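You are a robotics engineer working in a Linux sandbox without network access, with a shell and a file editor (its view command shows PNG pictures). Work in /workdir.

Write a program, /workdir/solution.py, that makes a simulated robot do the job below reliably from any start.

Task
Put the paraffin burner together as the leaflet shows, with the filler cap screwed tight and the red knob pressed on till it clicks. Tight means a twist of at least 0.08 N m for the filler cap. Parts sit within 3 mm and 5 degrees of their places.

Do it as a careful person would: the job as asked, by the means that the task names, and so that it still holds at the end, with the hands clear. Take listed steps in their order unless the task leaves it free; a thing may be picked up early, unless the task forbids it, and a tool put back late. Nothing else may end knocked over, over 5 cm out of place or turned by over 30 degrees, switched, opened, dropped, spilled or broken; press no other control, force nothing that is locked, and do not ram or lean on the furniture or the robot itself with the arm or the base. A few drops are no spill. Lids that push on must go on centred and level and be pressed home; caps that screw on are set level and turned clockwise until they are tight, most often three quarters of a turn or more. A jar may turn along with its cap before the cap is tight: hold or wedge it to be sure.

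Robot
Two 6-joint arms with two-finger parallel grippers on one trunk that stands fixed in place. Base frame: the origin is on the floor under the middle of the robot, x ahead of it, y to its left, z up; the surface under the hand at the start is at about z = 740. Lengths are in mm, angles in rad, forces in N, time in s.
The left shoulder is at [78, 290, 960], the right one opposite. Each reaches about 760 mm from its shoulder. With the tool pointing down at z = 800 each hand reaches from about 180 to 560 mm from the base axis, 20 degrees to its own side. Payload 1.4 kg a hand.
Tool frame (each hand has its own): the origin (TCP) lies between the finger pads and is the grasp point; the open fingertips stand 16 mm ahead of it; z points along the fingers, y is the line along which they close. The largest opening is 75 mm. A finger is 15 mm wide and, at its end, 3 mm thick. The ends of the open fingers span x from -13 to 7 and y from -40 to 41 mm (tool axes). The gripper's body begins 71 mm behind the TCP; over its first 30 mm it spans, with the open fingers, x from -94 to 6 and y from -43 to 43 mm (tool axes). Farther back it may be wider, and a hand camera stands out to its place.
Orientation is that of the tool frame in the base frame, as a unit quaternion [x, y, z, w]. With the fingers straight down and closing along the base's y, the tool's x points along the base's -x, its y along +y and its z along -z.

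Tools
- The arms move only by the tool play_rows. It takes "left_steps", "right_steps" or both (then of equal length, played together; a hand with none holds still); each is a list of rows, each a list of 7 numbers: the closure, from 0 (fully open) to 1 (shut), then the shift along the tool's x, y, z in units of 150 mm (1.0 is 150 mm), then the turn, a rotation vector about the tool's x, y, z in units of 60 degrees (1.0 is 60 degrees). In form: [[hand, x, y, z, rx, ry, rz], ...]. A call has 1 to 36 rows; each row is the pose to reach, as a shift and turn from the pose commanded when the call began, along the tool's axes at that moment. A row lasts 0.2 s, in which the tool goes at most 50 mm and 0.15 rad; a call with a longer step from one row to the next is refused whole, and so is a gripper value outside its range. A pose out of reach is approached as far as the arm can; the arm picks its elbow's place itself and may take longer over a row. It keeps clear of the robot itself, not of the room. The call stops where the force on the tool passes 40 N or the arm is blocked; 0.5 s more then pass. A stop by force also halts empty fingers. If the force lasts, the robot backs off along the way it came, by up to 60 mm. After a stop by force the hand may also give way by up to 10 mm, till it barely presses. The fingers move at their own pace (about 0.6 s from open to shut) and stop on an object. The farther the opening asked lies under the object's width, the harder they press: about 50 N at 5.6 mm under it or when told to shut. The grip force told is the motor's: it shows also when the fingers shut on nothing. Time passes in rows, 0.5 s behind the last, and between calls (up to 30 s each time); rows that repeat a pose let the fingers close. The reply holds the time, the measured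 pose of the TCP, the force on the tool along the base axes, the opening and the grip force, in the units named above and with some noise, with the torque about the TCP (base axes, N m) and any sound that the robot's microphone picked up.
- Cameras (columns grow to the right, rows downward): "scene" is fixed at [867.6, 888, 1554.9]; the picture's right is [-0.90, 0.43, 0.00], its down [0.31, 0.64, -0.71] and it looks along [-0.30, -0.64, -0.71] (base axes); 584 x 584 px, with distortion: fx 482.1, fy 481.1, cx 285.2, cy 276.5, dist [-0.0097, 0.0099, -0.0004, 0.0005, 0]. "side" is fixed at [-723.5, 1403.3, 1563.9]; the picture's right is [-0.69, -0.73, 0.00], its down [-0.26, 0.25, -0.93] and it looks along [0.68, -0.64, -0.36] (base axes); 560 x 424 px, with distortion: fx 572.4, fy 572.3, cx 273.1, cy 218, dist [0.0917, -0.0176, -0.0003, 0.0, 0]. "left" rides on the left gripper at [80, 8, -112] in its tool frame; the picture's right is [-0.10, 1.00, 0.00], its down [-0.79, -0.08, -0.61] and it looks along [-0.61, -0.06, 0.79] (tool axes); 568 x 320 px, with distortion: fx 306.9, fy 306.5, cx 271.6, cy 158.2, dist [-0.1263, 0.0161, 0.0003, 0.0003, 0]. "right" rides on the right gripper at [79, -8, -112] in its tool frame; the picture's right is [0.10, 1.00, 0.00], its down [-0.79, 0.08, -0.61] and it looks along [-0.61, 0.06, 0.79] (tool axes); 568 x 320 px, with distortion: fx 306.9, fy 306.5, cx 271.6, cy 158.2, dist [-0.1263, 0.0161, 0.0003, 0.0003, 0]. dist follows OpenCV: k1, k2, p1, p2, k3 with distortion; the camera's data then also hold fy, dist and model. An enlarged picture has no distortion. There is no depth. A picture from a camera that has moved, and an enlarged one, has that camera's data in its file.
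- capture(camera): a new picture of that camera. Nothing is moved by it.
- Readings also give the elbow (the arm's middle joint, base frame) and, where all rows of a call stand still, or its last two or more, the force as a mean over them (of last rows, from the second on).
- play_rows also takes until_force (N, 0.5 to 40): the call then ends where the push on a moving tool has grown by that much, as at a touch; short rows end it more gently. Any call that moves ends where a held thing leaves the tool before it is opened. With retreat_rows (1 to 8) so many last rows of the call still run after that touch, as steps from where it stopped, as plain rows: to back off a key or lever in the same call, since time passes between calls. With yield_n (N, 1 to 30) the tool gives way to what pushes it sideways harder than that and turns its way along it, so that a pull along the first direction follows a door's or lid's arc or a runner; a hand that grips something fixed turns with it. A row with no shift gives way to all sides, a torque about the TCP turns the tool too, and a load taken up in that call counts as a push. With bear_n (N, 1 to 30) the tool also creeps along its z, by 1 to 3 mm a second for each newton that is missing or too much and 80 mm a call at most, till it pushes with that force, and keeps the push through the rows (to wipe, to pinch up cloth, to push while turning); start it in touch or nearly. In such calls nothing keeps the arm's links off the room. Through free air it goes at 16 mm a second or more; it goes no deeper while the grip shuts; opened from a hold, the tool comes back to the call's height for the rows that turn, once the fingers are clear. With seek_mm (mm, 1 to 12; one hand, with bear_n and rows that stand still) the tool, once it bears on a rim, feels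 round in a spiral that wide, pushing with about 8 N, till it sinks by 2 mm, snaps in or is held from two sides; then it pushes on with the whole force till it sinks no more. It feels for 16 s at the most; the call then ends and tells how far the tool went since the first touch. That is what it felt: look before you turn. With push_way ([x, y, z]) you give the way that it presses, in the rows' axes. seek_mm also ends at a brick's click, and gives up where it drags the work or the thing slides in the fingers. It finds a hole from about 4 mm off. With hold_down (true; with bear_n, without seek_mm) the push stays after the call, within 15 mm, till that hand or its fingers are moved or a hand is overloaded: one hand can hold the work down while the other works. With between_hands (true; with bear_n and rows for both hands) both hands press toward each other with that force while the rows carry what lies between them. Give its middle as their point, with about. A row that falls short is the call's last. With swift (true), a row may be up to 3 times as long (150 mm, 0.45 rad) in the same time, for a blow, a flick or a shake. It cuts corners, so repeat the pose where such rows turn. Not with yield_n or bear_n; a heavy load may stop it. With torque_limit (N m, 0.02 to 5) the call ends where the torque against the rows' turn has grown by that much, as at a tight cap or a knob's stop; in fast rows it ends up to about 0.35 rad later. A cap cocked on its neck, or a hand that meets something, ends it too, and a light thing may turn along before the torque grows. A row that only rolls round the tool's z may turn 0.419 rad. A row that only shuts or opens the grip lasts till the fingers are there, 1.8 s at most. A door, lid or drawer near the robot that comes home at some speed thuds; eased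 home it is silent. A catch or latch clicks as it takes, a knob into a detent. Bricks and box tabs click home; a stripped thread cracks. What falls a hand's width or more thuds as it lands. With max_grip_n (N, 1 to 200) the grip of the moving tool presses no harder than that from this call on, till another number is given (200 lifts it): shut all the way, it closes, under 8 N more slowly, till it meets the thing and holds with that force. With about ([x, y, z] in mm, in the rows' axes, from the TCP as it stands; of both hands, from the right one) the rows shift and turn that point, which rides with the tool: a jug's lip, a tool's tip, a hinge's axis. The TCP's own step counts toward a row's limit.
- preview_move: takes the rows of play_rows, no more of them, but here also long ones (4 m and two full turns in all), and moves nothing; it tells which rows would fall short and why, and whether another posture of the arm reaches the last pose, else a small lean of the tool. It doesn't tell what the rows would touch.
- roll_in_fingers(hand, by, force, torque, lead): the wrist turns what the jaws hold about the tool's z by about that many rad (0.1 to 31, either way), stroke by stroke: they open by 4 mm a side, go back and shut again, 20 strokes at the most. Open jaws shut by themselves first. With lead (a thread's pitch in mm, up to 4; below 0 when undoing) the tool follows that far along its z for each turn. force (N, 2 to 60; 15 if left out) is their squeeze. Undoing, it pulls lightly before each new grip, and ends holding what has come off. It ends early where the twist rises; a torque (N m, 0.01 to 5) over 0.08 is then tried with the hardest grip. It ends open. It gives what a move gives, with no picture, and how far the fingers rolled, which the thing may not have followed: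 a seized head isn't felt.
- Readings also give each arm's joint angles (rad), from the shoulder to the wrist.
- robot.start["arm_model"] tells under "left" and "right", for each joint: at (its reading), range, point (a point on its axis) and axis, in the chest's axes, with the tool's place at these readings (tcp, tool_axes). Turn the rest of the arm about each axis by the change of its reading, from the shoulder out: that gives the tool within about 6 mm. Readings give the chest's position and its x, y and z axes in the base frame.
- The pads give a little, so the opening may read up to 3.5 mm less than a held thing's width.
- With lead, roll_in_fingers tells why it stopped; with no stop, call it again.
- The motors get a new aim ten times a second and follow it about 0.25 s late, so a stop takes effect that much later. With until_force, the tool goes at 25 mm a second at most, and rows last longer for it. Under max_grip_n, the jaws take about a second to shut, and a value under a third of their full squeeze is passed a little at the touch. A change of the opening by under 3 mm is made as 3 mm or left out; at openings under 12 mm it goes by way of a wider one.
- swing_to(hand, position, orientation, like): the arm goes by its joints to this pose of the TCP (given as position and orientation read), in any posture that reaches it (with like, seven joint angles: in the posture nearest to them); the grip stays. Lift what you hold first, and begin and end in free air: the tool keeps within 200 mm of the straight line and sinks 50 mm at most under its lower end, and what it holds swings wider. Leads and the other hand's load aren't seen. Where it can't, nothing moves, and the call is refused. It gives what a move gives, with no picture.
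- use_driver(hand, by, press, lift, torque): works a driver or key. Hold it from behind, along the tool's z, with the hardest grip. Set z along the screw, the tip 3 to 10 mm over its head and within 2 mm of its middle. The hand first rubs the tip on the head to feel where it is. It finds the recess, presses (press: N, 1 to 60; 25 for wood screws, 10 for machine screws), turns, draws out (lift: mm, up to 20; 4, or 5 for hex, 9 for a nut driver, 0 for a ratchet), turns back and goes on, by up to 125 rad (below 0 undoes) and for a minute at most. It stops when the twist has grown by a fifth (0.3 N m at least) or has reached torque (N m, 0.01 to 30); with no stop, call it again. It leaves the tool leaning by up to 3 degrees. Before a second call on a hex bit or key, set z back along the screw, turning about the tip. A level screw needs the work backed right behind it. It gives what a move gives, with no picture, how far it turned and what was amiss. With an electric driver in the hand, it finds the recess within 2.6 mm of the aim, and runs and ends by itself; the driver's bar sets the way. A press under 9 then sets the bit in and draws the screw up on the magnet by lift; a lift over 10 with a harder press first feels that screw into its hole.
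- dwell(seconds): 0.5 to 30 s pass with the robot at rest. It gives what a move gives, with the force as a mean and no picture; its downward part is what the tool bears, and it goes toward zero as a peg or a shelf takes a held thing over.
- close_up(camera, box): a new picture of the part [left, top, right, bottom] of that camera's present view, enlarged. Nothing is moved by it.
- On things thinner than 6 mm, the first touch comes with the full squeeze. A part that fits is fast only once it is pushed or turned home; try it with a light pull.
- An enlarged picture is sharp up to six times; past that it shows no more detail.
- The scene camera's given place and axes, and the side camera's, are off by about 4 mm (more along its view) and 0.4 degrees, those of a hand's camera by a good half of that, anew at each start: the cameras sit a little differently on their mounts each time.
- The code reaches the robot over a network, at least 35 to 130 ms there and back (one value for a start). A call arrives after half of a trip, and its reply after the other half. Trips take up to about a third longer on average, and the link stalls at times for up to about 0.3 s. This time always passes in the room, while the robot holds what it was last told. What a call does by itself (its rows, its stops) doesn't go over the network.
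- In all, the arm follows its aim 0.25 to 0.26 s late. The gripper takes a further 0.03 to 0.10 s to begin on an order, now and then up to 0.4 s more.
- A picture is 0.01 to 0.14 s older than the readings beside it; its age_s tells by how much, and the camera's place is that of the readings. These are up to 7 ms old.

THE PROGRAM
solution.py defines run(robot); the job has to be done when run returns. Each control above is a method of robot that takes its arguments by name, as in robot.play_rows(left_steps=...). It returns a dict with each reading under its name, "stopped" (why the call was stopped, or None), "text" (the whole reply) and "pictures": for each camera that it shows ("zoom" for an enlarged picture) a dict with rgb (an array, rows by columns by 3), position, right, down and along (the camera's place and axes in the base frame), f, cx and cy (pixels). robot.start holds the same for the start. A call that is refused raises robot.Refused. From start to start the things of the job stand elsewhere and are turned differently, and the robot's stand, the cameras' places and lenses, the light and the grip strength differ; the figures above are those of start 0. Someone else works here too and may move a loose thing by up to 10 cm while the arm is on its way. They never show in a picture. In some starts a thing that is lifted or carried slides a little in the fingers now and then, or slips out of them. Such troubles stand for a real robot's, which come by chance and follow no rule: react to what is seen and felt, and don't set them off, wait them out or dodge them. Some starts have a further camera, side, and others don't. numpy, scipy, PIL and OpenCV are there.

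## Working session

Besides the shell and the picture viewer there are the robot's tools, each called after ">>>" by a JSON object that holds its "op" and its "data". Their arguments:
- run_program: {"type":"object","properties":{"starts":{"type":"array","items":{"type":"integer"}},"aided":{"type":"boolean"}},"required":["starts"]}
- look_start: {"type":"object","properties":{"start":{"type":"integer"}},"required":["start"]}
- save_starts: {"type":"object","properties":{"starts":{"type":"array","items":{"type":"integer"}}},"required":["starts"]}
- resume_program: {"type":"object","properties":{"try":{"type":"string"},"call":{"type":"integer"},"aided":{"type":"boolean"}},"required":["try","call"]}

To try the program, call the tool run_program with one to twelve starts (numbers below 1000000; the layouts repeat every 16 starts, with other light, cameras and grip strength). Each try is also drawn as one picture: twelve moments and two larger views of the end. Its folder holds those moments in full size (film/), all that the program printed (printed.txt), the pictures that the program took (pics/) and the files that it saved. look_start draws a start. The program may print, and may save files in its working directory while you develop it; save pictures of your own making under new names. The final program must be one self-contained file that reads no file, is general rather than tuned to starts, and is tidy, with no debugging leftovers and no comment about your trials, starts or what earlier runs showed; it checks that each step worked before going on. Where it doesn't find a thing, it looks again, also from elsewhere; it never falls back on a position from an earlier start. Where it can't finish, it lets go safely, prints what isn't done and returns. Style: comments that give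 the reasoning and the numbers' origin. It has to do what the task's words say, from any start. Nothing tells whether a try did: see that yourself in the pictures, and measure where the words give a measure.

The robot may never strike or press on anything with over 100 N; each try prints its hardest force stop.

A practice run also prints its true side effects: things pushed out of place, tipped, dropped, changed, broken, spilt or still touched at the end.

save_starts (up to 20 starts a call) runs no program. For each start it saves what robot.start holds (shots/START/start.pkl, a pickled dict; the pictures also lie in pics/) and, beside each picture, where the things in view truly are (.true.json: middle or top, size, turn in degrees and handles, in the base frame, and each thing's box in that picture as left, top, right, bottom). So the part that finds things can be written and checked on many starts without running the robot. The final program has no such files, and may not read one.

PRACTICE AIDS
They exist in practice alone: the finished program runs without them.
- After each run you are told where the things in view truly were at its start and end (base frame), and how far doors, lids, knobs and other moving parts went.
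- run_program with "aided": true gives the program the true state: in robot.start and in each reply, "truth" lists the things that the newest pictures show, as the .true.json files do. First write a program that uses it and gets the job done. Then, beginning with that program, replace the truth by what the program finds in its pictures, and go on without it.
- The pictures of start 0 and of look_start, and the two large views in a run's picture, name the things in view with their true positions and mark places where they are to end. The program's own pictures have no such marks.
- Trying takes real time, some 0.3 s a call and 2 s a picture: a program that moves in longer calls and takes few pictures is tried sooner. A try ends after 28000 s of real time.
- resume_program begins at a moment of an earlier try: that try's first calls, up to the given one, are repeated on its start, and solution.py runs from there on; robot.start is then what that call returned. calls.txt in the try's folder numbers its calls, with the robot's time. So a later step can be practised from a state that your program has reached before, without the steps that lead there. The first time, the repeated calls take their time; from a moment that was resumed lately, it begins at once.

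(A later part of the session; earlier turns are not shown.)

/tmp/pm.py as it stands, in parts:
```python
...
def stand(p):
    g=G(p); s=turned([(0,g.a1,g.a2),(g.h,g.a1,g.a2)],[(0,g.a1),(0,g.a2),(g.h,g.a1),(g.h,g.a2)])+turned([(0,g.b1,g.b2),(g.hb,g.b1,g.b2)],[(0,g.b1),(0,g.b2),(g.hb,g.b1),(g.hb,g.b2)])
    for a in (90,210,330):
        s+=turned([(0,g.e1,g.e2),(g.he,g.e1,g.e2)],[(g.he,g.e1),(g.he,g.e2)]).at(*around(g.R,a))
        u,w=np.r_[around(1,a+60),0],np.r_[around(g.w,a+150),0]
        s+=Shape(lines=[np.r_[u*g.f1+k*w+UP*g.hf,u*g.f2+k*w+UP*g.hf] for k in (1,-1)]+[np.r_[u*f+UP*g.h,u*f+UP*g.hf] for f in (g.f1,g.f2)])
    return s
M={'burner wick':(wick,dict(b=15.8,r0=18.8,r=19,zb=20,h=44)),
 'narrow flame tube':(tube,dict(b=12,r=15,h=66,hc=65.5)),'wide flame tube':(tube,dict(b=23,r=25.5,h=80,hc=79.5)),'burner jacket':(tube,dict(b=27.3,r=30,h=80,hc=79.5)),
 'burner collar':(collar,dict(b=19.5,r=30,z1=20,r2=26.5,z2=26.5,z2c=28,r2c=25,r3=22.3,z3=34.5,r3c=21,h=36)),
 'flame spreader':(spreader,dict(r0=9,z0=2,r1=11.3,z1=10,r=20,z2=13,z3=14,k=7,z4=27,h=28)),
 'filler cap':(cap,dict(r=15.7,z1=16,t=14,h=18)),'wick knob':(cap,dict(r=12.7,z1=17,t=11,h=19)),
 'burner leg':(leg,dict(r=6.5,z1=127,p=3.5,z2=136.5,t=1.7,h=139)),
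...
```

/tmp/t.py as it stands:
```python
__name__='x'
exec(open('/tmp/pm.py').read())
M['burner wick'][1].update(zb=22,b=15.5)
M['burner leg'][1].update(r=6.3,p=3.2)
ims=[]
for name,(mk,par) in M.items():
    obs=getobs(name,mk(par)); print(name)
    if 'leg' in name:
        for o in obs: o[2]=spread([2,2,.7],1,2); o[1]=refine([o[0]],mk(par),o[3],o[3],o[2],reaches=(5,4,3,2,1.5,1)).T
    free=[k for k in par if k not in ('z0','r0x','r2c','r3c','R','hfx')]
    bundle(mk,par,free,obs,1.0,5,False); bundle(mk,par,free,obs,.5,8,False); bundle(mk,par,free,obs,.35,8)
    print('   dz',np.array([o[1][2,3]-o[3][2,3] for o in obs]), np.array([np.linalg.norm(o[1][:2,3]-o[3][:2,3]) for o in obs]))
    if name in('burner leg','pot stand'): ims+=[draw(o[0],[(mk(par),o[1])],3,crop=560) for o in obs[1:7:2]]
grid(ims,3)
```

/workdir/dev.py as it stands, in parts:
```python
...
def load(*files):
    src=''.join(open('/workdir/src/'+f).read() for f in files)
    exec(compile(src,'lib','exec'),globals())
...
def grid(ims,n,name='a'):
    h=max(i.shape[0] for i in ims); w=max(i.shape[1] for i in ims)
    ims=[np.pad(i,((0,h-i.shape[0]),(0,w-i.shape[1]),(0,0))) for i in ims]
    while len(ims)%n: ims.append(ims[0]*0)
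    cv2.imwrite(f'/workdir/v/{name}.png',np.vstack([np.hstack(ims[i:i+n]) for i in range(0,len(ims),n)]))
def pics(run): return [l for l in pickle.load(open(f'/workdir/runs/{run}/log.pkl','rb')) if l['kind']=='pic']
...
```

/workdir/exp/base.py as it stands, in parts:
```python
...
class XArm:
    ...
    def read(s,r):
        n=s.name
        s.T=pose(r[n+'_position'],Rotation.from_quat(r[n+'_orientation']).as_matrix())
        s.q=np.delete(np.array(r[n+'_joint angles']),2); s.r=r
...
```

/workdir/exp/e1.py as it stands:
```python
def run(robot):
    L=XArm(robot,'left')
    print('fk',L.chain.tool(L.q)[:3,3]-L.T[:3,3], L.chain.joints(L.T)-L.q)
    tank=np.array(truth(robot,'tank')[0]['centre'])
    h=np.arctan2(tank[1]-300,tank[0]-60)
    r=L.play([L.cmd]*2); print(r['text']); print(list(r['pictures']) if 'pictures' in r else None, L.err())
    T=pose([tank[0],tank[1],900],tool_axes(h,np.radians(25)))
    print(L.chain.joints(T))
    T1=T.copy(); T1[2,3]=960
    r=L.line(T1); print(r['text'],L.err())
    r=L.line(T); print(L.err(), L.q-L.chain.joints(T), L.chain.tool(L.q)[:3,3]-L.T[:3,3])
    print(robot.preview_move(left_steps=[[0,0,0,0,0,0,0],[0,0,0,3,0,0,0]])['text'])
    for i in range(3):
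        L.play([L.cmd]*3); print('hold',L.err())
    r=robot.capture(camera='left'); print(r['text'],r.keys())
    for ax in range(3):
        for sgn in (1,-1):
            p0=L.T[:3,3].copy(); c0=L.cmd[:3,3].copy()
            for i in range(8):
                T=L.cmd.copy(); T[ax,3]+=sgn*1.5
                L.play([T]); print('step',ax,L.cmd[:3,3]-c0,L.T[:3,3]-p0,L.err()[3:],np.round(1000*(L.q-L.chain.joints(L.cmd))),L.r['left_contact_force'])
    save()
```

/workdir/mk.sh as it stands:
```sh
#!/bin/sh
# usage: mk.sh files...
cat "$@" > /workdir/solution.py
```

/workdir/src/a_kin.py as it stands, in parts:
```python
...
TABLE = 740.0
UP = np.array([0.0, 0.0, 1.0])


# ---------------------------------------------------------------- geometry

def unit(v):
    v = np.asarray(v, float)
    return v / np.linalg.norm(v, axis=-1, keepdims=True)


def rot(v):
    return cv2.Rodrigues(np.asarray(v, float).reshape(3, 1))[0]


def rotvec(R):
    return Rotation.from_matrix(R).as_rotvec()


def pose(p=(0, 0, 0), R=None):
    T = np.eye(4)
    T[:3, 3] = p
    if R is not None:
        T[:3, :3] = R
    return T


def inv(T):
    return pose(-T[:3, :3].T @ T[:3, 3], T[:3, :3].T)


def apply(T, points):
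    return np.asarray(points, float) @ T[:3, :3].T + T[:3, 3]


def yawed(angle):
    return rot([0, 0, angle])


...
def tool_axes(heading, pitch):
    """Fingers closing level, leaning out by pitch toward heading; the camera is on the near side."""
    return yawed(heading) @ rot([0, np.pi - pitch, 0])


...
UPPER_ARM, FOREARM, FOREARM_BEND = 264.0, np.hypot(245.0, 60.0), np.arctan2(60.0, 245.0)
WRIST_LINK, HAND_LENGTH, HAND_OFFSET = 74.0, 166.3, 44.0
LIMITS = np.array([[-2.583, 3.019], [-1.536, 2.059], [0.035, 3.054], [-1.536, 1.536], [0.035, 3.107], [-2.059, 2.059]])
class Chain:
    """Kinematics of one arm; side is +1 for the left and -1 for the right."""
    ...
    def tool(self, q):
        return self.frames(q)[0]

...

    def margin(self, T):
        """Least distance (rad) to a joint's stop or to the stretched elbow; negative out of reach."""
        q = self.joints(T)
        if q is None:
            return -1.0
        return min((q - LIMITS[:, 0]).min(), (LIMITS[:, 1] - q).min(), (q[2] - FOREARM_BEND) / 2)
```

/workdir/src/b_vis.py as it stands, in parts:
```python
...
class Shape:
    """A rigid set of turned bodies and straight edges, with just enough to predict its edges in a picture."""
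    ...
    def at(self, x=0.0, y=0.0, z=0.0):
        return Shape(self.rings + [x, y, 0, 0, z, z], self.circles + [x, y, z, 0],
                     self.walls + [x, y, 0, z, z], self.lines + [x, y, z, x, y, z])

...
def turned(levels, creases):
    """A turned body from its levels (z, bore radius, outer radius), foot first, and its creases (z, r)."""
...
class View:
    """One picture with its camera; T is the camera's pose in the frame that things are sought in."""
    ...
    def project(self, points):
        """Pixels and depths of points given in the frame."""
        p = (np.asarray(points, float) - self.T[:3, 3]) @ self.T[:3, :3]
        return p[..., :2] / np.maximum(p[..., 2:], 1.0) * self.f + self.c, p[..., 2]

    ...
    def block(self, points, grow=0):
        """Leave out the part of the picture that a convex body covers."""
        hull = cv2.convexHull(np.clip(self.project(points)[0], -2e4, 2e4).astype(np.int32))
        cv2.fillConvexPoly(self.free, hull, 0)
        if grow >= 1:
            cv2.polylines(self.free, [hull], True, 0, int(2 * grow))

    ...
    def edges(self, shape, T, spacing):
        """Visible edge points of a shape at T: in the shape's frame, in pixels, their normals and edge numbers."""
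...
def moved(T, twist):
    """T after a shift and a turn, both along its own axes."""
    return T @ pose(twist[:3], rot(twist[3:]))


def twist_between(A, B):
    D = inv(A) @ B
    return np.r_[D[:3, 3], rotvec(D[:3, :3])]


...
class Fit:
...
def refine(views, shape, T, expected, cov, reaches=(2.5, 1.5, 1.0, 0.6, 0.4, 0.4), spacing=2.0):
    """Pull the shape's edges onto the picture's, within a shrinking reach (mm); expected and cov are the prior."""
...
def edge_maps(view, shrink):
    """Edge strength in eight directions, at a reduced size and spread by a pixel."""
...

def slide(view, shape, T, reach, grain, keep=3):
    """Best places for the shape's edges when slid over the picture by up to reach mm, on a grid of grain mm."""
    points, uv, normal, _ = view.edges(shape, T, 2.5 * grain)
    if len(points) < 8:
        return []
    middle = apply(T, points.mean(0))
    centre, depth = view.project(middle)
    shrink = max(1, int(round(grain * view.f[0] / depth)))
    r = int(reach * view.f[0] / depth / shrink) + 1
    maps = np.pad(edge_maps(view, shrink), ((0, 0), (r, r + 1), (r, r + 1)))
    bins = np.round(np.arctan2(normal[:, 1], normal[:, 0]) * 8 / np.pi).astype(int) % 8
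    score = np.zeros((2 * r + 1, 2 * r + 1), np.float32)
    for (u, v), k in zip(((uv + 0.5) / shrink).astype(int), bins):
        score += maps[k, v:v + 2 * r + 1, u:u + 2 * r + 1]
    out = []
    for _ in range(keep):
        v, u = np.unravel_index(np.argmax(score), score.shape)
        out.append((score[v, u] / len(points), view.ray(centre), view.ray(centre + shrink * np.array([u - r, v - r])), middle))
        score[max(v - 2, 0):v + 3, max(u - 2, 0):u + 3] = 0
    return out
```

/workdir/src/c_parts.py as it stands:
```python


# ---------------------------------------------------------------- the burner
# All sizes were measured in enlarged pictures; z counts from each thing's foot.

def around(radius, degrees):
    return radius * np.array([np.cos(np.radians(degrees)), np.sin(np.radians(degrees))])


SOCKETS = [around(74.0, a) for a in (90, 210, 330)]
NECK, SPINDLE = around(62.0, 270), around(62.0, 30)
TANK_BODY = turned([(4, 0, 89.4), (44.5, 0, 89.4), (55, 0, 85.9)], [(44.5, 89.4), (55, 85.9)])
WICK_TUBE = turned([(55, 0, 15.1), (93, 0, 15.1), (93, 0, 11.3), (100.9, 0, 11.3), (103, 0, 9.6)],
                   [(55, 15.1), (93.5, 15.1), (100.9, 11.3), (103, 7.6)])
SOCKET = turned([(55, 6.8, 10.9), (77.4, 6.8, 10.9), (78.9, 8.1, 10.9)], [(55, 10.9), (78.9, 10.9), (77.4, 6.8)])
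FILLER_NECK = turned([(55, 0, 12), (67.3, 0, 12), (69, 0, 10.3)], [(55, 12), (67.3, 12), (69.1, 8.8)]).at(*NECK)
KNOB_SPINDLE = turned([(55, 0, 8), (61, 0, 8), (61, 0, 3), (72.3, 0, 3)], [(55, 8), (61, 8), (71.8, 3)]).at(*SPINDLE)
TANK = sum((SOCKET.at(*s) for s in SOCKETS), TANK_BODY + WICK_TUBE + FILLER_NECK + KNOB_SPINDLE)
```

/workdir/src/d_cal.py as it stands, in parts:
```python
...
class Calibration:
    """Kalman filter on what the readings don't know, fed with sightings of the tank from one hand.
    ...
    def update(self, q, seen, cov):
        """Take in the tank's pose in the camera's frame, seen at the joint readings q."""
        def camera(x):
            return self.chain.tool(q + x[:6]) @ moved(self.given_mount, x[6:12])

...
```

View /workdir/v/a.png

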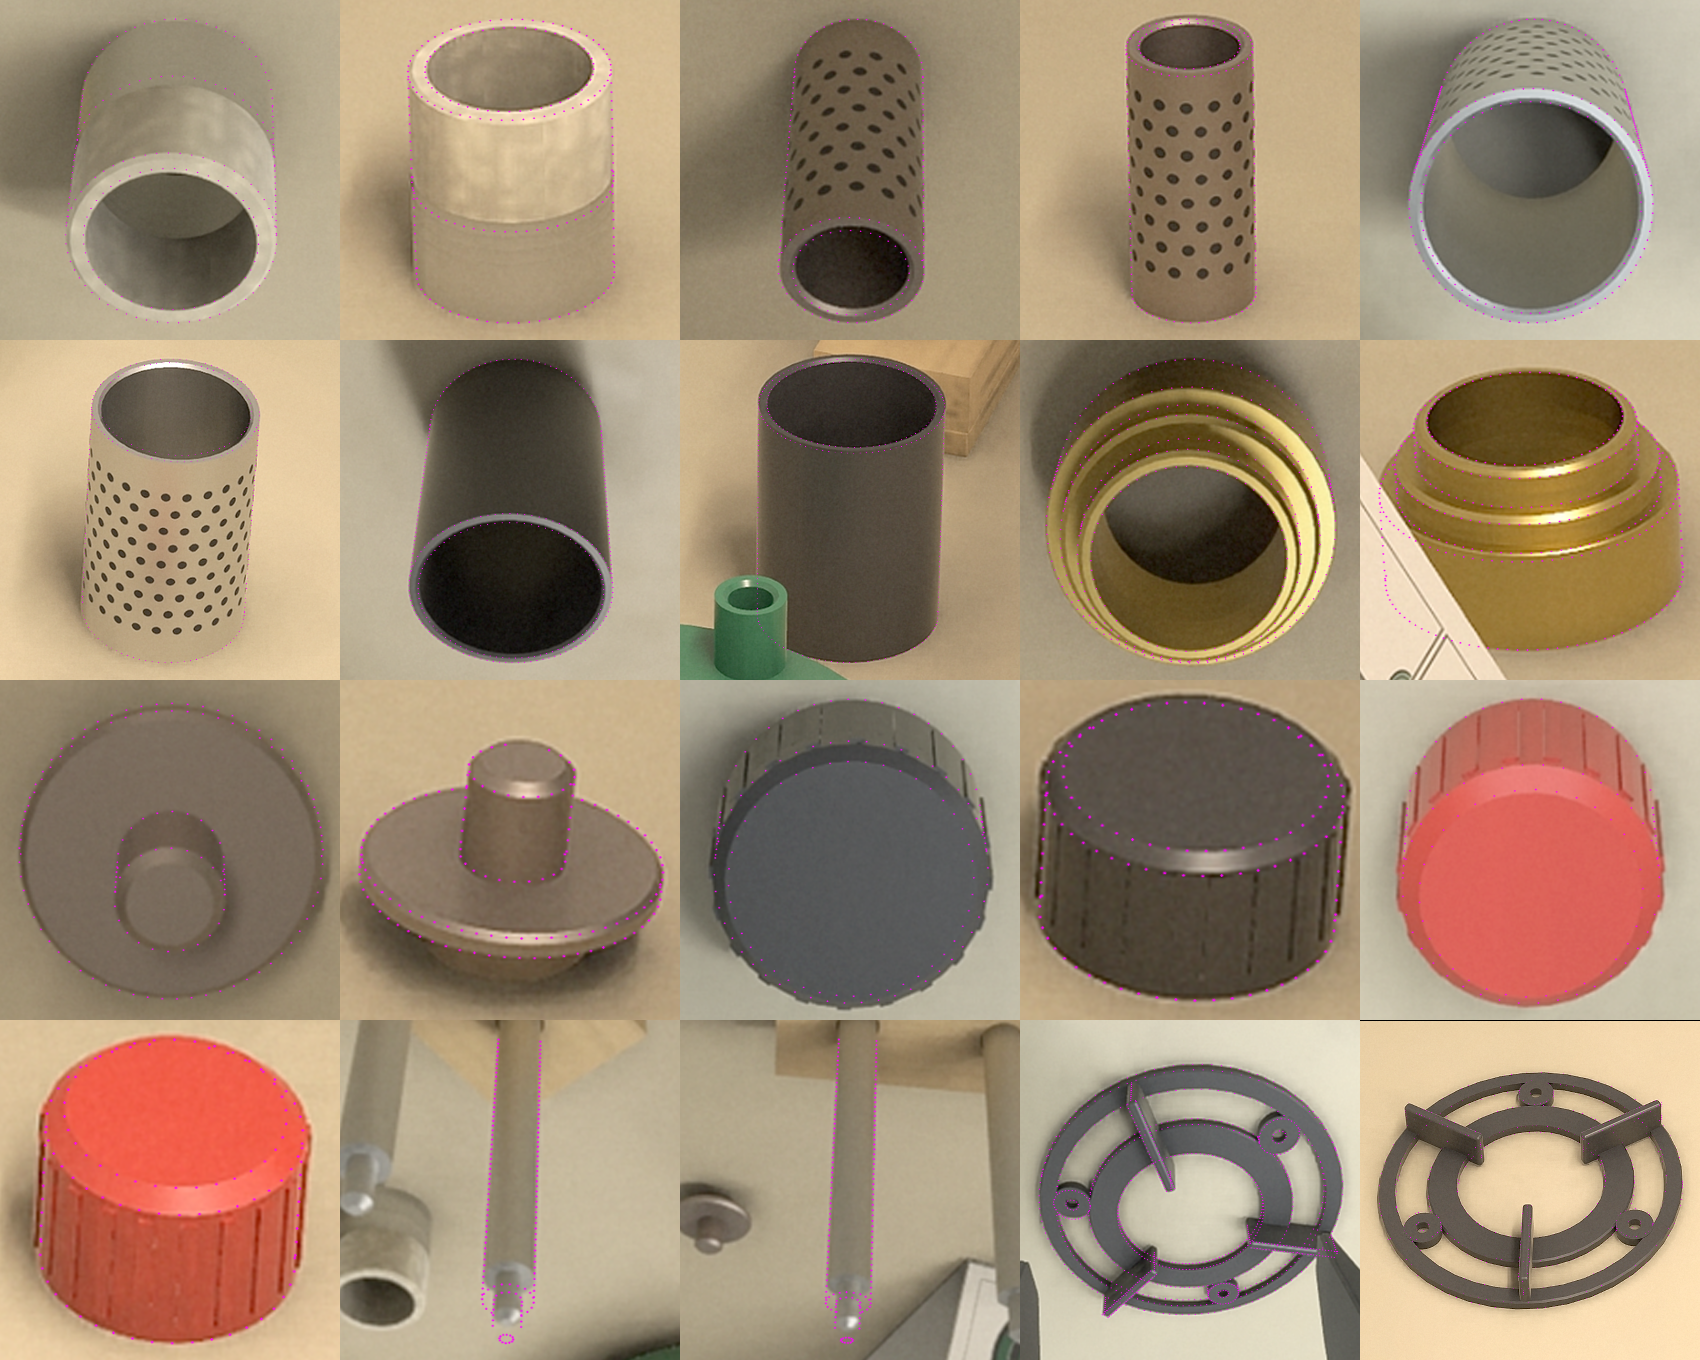

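```bash
cd /workdir; python3 - <<'E'
s=open('/tmp/t.py').read()
s=s.replace("ims=[]\n","ims=[]\nM['flame spreader'][1].update(z1=10.3,z2=12.9)\nfor k in list(M)[:5]: del M[k]\n")
s=s.replace("crop=560","crop=420")
open('/tmp/t.py','w').write(s)
E
python3 /tmp/t.py
```

```text
flame spreader
support 0.533 {'r0': 9.0, 'r1': 11.3, 'z1': 9.11, 'r': 20.07, 'z2': 11.25, 'z3': 12.22, 'k': 7.03, 'z4': 25.57, 'h': 28.0}
   dz [-0.1   0.11 -0.1   0.08  1.76] [5.46 5.4  5.12 5.   0.77]
filler cap
support 0.493 {'r': 15.86, 'z1': 16.73, 't': 14.39, 'h': 18.35}
   dz [ 0.03 -0.06 -0.05 -0.08  3.39] [6.41 5.24 7.5  5.93 4.55]
wick knob
support 0.546 {'r': 12.94, 'z1': 16.98, 't': 10.95, 'h': 19.1}
   dz [-0.05  0.04 -0.03 -0.15 -0.02 -0.08 -0.1   0.06  3.17] [5.34 3.87 5.94 4.15 7.26 7.   5.46 6.38 3.21]
burner leg
support 0.562 {'r': 6.37, 'z1': 126.51, 'p': 3.42, 'z2': 136.5, 't': 1.62, 'h': 137.25}
   dz [ 0.04  0.   -0.12 -0.05  0.08  0.04 -0.03 -0.04  0.    0.02  0.02  0.03] [1.53 0.3  1.68 1.68 0.69 1.15 1.26 0.26 1.99 0.85 0.23 0.38]
pot stand
support 0.491 {'a1': 84.06, 'a2': 93.73, 'h': 5.15, 'b1': 46.06, 'b2': 63.73, 'hb': 5.31, 'e1': 3.85, 'e2': 11.33, 'he': 6.3, 'w': 2.65, 'f1': 36.34, 'f2': 93.77, 'hf': 24.74}
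   dz [ 0.25  0.64  0.23  1.08 -0.81 -0.91 -1.34  1.31  2.7 ] [4.52 5.33 5.2  4.76 4.2  4.66 5.42 3.94 2.31]
```

```bash
cd /workdir; cat > /tmp/t.py <<'E'
exec(open('/workdir/dev.py').read())
P=[l for l in pics('006_start2') if l['tag'] in('grip','own')]
st=pickle.load(open('shots/2/start.pkl','rb')); x=pickle.load(open('/tmp/cal2left.pkl','rb')); ch=Chain(1)
M0=inv(pose(st['left_position'],Rotation.from_quat(st['left_orientation']).as_matrix()))@View(st['pictures']['left']).T
def finger(w):
    out=[]
    for s in (1,-1):
        out.append(np.array([(x,s*(w/2+y),z) for z,x0,x1,t in [(16,-3,5,3),(-10,-22,6,10),(-56,-60,6,32),(-70,-60,6,32)] for x in (x0,x1) for y in (0,t)]))
        out.append(np.array([(x,s*(w/2+y),z) for z in (-52,-70) for x in (-94,6) for y in (0,14)]))
    out.append(np.array([(x,y,z) for x in (-94,6) for y in (-43,43) for z in (-71,-101)]))
    out.append(np.array([(x,y,z) for x in (72,104) for y in (-5,21) for z in (-104,-136)]))
    return out
ims=[]
for i in (1,9,2,6,7):
    l=P[i]; r=l['other']; q=np.delete(r['left_joint angles'],2); T=ch.tool(q+x[:6]); v=View(l['pic'])
    if l['cam']=='left': v.T=T@moved(M0,x[6:12])
    k=1.5 if l['cam']=='left' else 1
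    im=cv2.resize((255*(v.rgb[:,:,::-1]/255.)**.5).astype(np.uint8),None,fx=k,fy=k)
    for b in finger(r['left_width'])[:5 if l['cam']=='left' else 6]:
        uv=v.project(apply(T,b))[0]*k; cv2.polylines(im,[cv2.convexHull(uv.astype(np.int32))],True,(0,255,255),1)
    print(r['left_width']); ims.append(im)
grid(ims[:2],2,'a'); grid(ims[2:],3,'b')
a,b=cv2.imread('v/a.png'),cv2.imread('v/b.png'); grid([a,b],1)
E
python3 /tmp/t.py
```

```text
75.1
30.0
75.1
75.1
75.1
```

View /workdir/v/a.png

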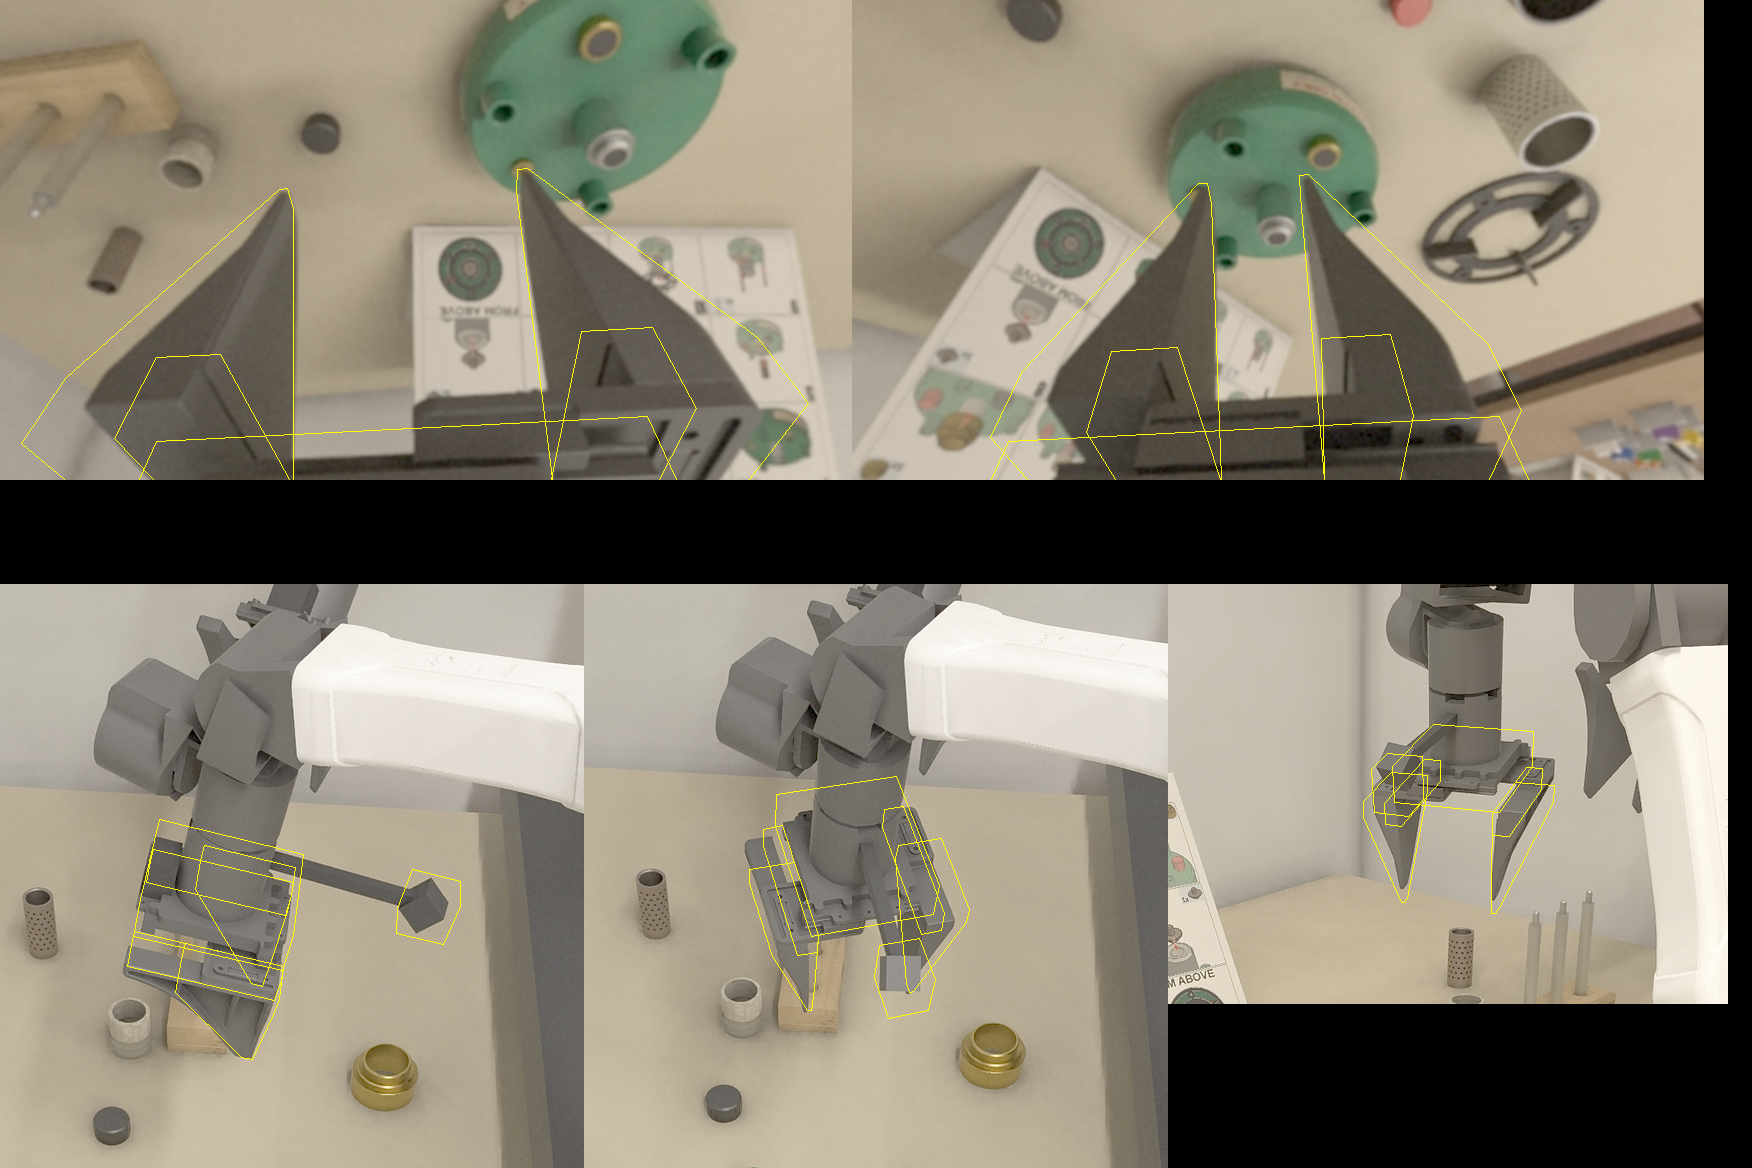

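```bash
cd /workdir
cat > src/c_parts.py <<'E'


# ---------------------------------------------------------------- the burner
# All sizes were measured in enlarged pictures; z counts from each thing's foot.

def around(radius, degrees):
    return radius * np.array([np.cos(np.radians(degrees)), np.sin(np.radians(degrees))])


def tube(bore, radius, height):
    return turned([(0, bore, radius), (height, bore, radius)], [(0, radius), (height - 0.3, radius), (height, bore)])


def button(radius, height, chamfer):
    return turned([(0, 0, radius), (height - chamfer, 0, radius), (height, 0, radius - chamfer)],
                  [(0, radius), (height - chamfer, radius), (height, radius - chamfer)])


def slab(x0, x1, y, z0, z1, degrees=0):
    """The top and upright edges of a block that spans x0 to x1 and -y to y, turned about z."""
    corners = apply(pose(R=yawed(np.radians(degrees))), [(x0, -y, z1), (x1, -y, z1), (x1, y, z1), (x0, y, z1)])
    return Shape(lines=[np.r_[a, b] for a, b in zip(corners, np.roll(corners, 1, 0))]
                 + [np.r_[a, a[:2], z0] for a in corners])


SOCKETS = [around(74.0, a) for a in (90, 210, 330)]
NECK, SPINDLE = around(62.0, 270), around(62.0, 30)
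FINS = (30, 150, 270)
TANK_BODY = turned([(4, 0, 89.4), (44.8, 0, 89.4), (55, 0, 85.9)], [(44.8, 89.4), (55, 85.9)])
WICK_TUBE = turned([(55, 0, 15.1), (94, 0, 15.1), (94, 0, 11.3), (100.9, 0, 11.3), (103, 0, 9.6)],
                   [(55, 15.1), (93.8, 15.1), (100.9, 11.3), (103, 7.6)])
SOCKET = turned([(55, 6.8, 10.9), (77.4, 6.8, 10.9), (78.9, 8.1, 10.9)], [(55, 10.9), (78.9, 10.9), (77.4, 6.8)])
FILLER_NECK = turned([(55, 0, 12), (67.3, 0, 12), (69, 0, 10.3)], [(55, 12), (67.3, 12), (69.1, 8.8)]).at(*NECK)
KNOB_SPINDLE = turned([(55, 0, 8), (61, 0, 8), (61, 0, 3), (72.3, 0, 3)], [(55, 8), (61, 8), (71.8, 3)]).at(*SPINDLE)
TANK = sum((SOCKET.at(*s) for s in SOCKETS), TANK_BODY + WICK_TUBE + FILLER_NECK + KNOB_SPINDLE)

KNOB, CAP = button(12.9, 19.0, 2.0), button(15.8, 18.2, 1.5)
WICK = turned([(0, 15.4, 19), (44, 15.4, 19)], [(0, 19), (22, 19), (43.8, 19), (43.8, 15.4)])
COLLAR = turned([(0, 19.5, 29.8), (22, 19.5, 29.8), (22, 19.5, 26.4), (27, 19.5, 26.4), (28, 19.5, 25.4),
                 (28, 19.5, 22.1), (35, 19.5, 22.1), (36, 19.5, 21.1)],
                [(0, 29.8), (22, 29.8), (22, 26.4), (27, 26.4), (28, 22.1), (35, 22.1), (36.2, 19.5)])
NARROW, WIDE, JACKET = tube(12.5, 14.7, 66.0), tube(23.4, 25.4, 80.4), tube(27.6, 29.8, 80.0)
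SPREADER = turned([(0, 0, 9), (2, 0, 11.3), (10, 0, 11.3), (10, 0, 20), (12.1, 0, 20), (13, 0, 19), (13, 0, 7),
                   (26.5, 0, 7), (28, 0, 5.5)], [(10, 20), (12.1, 20), (13, 7), (26.5, 7)])
LEG = turned([(0, 0, 6.4), (127, 0, 6.4), (127, 0, 3.4), (136, 0, 3.4), (139, 0, 1.6)], [(127, 6.4), (127, 3.4), (138.5, 1.6)])
STAND = sum([turned([(0, 3.85, 11.3), (6.3, 3.85, 11.3)], [(6.3, 3.85), (6.3, 11.3)]).at(*s) for s in SOCKETS]
            + [turned([(0, a, b), (5.2, a, b)], [(0, a), (0, b), (5.2, a), (5.2, b)]) for a, b in ((46, 63.8), (84, 93.8))]
            + [slab(36.3, 93.8, 2.65, 5.2, 24.8, a) for a in FINS], Shape())
HOLDER = slab(-78, 78, 28, 0, 32)
E
cat > src/e_arm.py <<'E'


# ---------------------------------------------------------------- the arms

# A finger's cross sections (z, far x, near x, thickness) in the tool's frame, as pictures of it show them.
FINGER = np.array([(16, -3, 5, 3), (0, -13, 6, 5), (-20, -27, 6, 13), (-45, -55, 6, 25), (-57, -70, 6, 27)])
OPEN = 75.0


def finger_hull(width, side, first=0, last=len(FINGER)):
    return np.array([(x, side * (width / 2 + y), z) for z, x0, x1, t in FINGER[first:last] for x in (x0, x1) for y in (0, t)])


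def hand_balls(width):
    """Balls (x, y, z, radius) in the tool's frame that cover fingers, body, wrist and camera."""
    balls = []
    for z in (15, 8, 0, -9, -18, -27, -36, -45, -57):
        x0, x1, t = (np.interp(-z, -FINGER[:, 0], FINGER[:, k]) for k in (1, 2, 3))
        for side in (1, -1):
            balls += [(x, side * (width / 2 + 1), z, 1) for x in np.linspace(x0 + 1, x1 - 1, int((x1 - x0) / 9) + 2)]
            balls += [(x, side * (width / 2 + y * t - 1), z, 1) for x, y in ((x1 - 1, 1), (x1 - 1, 0.5), ((x0 + x1) / 2, 0.7))]
    span = max(43, width / 2 + 27) - 8
    balls += [(x, y, -65, 8) for x in np.linspace(-86, -2, 8) for y in np.linspace(-span, span, 9)]
    balls += [(x, y, -88, 14) for x in (-80, -44, -8) for y in (-29, 0, 29)]
    balls += [(-HAND_OFFSET, 0, z, 36) for z in (-110, -140, -170)]
    balls += [(x, 0, -124, 14) for x in (0, 22, 44, 66)] + [(88, y, -121, 19) for y in (-8, 8)]
    return np.array(balls, float)


class Arm:
    """One arm, addressed in calibrated poses of the TCP."""

    def __init__(self, robot, name):
        self.robot, self.name = robot, name
        self.chain = Chain(1 if name == "left" else -1)
        self.read(robot.start)
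        self.lens = robot.start["pictures"][name]
        self.cal = Calibration(self.chain, inv(self.chain.tool(self.q)) @ View(self.lens).T)
        self.command = self.chain.tool(self.q)    # rows count from the commanded pose, so it is kept track of
        self.in_step = False
        self.opening = OPEN
        self.load, self.hold = None, np.eye(4)    # the thing in the fingers and its pose in the tool's frame

    def read(self, reply):
        self.q = np.delete(reply[self.name + "_joint angles"], 2)
        self.width = reply[self.name + "_width"]
        self.force = np.array(reply[self.name + "_contact_force"])
        self.reply = reply

    @property
    def T(self):
        return self.chain.tool(self.q + self.cal.offsets)

    def joints(self, T):
        """Joint readings at which the tool truly has the pose T."""
        q = self.chain.joints(T)
        if q is None:
            raise Trouble("the %s hand can't reach %s" % (self.name, T[:3, 3].round()))
        return q - self.cal.offsets

    def margin(self, T):
        """Least distance (rad) to a joint's stop or to the stretched elbow; negative out of reach."""
        q = self.chain.joints(T)
        if q is None:
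            return -1.0
        q = q - self.cal.offsets
        return min((q - LIMITS[:, 0]).min(), (LIMITS[:, 1] - q).min(), (q[2] - FOREARM_BEND) / 2)

    def play(self, commands, **options):
        """Run through commanded poses; tells whether the last one was got to."""
        closure = float(np.clip(1 - self.opening / OPEN, 0, 1))
        for first in range(0, len(commands), 36):
            batch = commands[first:first + 36]
            rows = [[closure] + (twist_between(self.command, T) / np.repeat([150, np.pi / 3], 3)).tolist() for T in batch]
            self.read(self.robot.play_rows(**{self.name + "_steps": rows}, **options))
            self.command = batch[-1]
            if self.reply["stopped"]:
                self.command, self.in_step = self.chain.tool(self.q), False
                return False
        return True

    def steps(self, commands, stride, turn=0.1):
        """Straight lines through commanded poses, cut into rows of at most stride mm and turn rad."""
        rows, A = [], self.command
        for B in commands:
            d, w = B[:3, 3] - A[:3, 3], rotvec(A[:3, :3].T @ B[:3, :3])
            n = int(max(np.linalg.norm(d) / stride, np.linalg.norm(w) / turn)) + 1
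            rows += [pose(A[:3, 3] + d * k / n, A[:3, :3] @ rot(w * k / n)) for k in range(1, n + 1)]
            A = B
        return rows

    def go(self, *poses, stride=20.0, **options):
        """Go through poses in straight lines; friction leaves the tool a few mm behind."""
        return self.play(self.steps([self.chain.tool(self.joints(T)) for T in poses], stride), **options)

    def shift(self, *moves, stride=10.0, **options):
        """Shift the command by each of these vectors in turn, so that the tool's lag stays as it is."""
        T = self.chain.tool(self.chain.joints(self.command) + self.cal.offsets)
        return self.go(*(pose(move) @ T for move in np.cumsum(moves, 0)), stride=stride, **options)

    def sync(self):
        """Name the present pose outright, in free air: after a stop the robot's command isn't known."""
        if not self.in_step:
            T = self.chain.tool(self.q)
            self.read(self.robot.swing_to(hand=self.name, position=T[:3, 3].tolist(), like=np.insert(self.q, 2, 0).tolist(),
                                          orientation=Rotation.from_matrix(T[:3, :3]).as_quat().tolist()))
            self.command, self.in_step = T, True

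    def settle(self, T, rise=12.0):
        """Bring the tool to T from above, making up for the lag that it has after such an approach.

        Each joint sticks within about 0.008 rad of its command, on the side that it came from. So every joint backs
        off by more than twice that and comes in the same way each time; the lag then repeats and can be cancelled.
        """
        goal = self.joints(T)
        aim = self.chain.joints(self.command) + goal - self.q
        down = goal - self.joints(pose(UP * rise) @ T)
        back = np.where(np.abs(down) > 0.003, np.sign(down), 1.0) * np.array([0.012, 0, 0, 0.012, 0.022, 0.022])
        commands = [self.chain.tool(aim - down * a - back * b) for a, b in ((1, 0), (1.2, 1), (0.8, 0), (0, 0))]
        return self.play(self.steps(commands, 6.0))

    def fingers(self, opening, **options):
        self.opening = opening
        self.play([self.command] * 3, **options)

    def look(self, points=None, border=8.0):
        """A picture in the calibrated frame, enlarged to these points and border mm around them."""
        if points is None:
            picture = self.robot.capture(camera=self.name)["pictures"][self.name]
        else:
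            box = zoom_box(self.lens, self.T @ self.cal.mount, points, border)
            picture = self.robot.close_up(camera=self.name, box=box)["pictures"]["zoom"]
        view = View(picture)
        # The camera's place is given more finely than the joint angles are.
        q = self.chain.joints(view.T @ inv(self.cal.given_mount))
        self.q = self.q if q is None else q
        view.q, view.T = self.q, self.T @ self.cal.mount
        grow = 1.5 * view.f[0] / 130
        for side in (1, -1):
            for first in range(len(FINGER) - 1):
                view.block(apply(self.T, finger_hull(self.width, side, first, first + 2)), grow)
        view.block(apply(self.T, [(x, y, z) for x in (-94, 6) for y in (-66, 66) for z in (-56, -72)]), grow)
        return view


def zoom_box(lens, camera, points, border):
    """The box, in a camera's own pixels, that holds the points; six times is the most that shows more detail."""
    p = apply(inv(camera), points)
    depth = np.maximum(p[:, 2:], 30)
    xy = np.clip(p[:, :2] / depth, -1.3, 1.3)
    r2 = (xy ** 2).sum(1, keepdims=True)
    uv = xy * (1 + lens["dist"][0] * r2 + lens["dist"][1] * r2 ** 2) * lens["f"] + [lens["cx"], lens["cy"]]
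    size = np.array(lens["rgb"].shape[1::-1], float)
    low = np.clip((uv - border * lens["f"] / depth).min(0), 0, size)
    high = np.clip((uv + border * lens["f"] / depth).max(0), 0, size)
    half = size / 2 * np.clip(((high - low) / size).max(), 1 / 6, 1)
    centre = np.clip((low + high) / 2, half, size - half)
    return np.r_[centre - half, centre + half].tolist()
E
python3 - <<'E'
s=open('src/a_kin.py').read()
i=s.index("    def margin(self, T):")
s=s[:i].rstrip()+"\n"
s=s.replace('''UP = np.array([0.0, 0.0, 1.0])
''','''UP = np.array([0.0, 0.0, 1.0])


class Trouble(Exception):
    """A step didn't work out; the text says why."""
''')
open('src/a_kin.py','w').write(s)
s=open('src/b_vis.py').read()
i=s.index("def slide(")
s=s[:i]+'''def slide(view, shape, T, reach, grain, plane, keep=3):
    """Scores and poses where the shape's edges lie best when it is slid by up to reach mm, in steps of grain mm.

    It slides in the plane with the given normal, or across the line of sight if that is None.
    """
    points, uv, normal, _ = view.edges(shape, T, 2.5 * grain)
    if len(points) < 8:
        return []
    middle, eye = apply(T, points.mean(0)), view.T[:3, 3]
    plane = unit(middle - eye) if plane is None else plane
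    centre, depth = view.project(middle)
    shrink = max(1, int(round(grain * view.f[0] / depth)))
    r = int(reach * view.f[0] / depth / shrink) + 1
    maps = np.pad(edge_maps(view, shrink), ((0, 0), (r, r + 2), (r, r + 2)))
    bins = np.round(np.arctan2(normal[:, 1], normal[:, 0]) * 8 / np.pi).astype(int) % 8
    score = np.zeros((2 * r + 1, 2 * r + 1), np.float32)
    for (u, v), k in zip(((uv + 0.5) / shrink).astype(int), bins):
        score += maps[k, v:v + 2 * r + 1, u:u + 2 * r + 1]
    found = []
    for _ in range(keep):
        v, u = np.unravel_index(np.argmax(score), score.shape)
        ray = view.ray(centre + shrink * np.array([u - r, v - r]))
        move = eye + ray * ((middle - eye) @ plane) / (ray @ plane) - middle
        if np.linalg.norm(move) < 3 * reach + 5:
            found.append((score[v, u] / len(points), pose(move) @ T))
        score[max(v - 2, 0):v + 3, max(u - 2, 0):u + 3] = 0
    return found


def locate(view, shape, T, reach, cov, variants=(np.eye(4),), plane=UP, grain=1.0, tries=3):
    """The best fit of a shape within reach mm of T; variants are turns and shifts of it to start from as well."""
    found = [guess for V in variants for guess in slide(view, shape, T @ V, reach, grain, plane)]
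    found.sort(key=lambda guess: -guess[0])
    if reach > 12 * grain:
        # Perspective changes over a long slide, so the best ones are scored again from where they got to.
        found = [guess for _, G in found[:3 * tries] for guess in slide(view, shape, G, 5 * grain, grain, plane, 1)]
        found.sort(key=lambda guess: -guess[0])
    reaches = [r for r in (4.0, 2.5) if r <= 3 * grain] + [1.5, 1.0, 0.6, 0.4, 0.4]
    fits = [refine([view], shape, G, T, cov, reaches) for _, G in found[:tries]]
    return max(fits, key=lambda fit: fit.support, default=Fit(T))
'''
open('src/b_vis.py','w').write(s)
E
cat > /tmp/t.py <<'E'
exec(open('/workdir/dev.py').read())
load('e_arm.py')
# reach table
ch=Chain(1)
def margin(T):
    q=ch.joints(T)
    return -1 if q is None else min((q - LIMITS[:, 0]).min(), (LIMITS[:, 1] - q).min(), (q[2] - FOREARM_BEND) / 2)
for z in (760,800,850,900,940,990):
    print(z,end=': ')
    for th in (0,10,20,30,40,50,60,70):
        ok=[D for D in range(100,800,5) if margin(pose([60+D,300,z],tool_axes(0,np.radians(th))))>0.1]
        print(f'{th}:{ok[0]}-{ok[-1]}' if ok else f'{th}:-',end='  ')
    print()
# plate corners from scene pictures
def ray(s,uv):
    v=View(pickle.load(open(f'shots/{s}/start.pkl','rb'))['pictures']['scene']); return v.T[:3,3],v.ray(uv)
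def tri(obs):
    A=0;b=0
    for s,uv in obs:
        o,d=ray(s,uv); P=np.eye(3)-np.outer(d,d); A=A+P; b=b+P@o
    return np.linalg.solve(A,b)
print(tri([(0,(491,266)),(2,(426,382)),(7,(497,265)),(3,(365,241)),(10,(436,380))]))
print(tri([(0,(493,283)),(2,(428,397)),(7,(499,281)),(3,(368,257))]))
print(tri([(0,(577,234)),(7,(572,212)),(3,(483,268))]))
E
python3 /tmp/t.py
```

```text
760: 0:100-485  10:120-530  20:165-570  30:210-610  40:255-650  50:290-685  60:335-715  70:435-735  
800: 0:100-480  10:100-525  20:140-565  30:190-610  40:240-650  50:285-685  60:320-715  70:390-740  
850: 0:100-465  10:100-510  20:100-555  30:100-600  40:185-640  50:255-680  60:310-715  70:345-740  
900: 0:100-440  10:100-495  20:100-540  30:100-585  40:105-630  50:150-670  60:260-710  70:325-740  
940: 0:100-405  10:100-470  20:100-520  30:100-570  40:100-615  50:130-660  60:175-700  70:270-730  
990: 0:130-325  10:100-425  20:100-495  30:100-540  40:100-590  50:100-640  60:150-680  70:195-720  
[166.47 426.21 848.85]
[157.2  434.72 811.2 ]
[-76.55 425.34 864.73]
```

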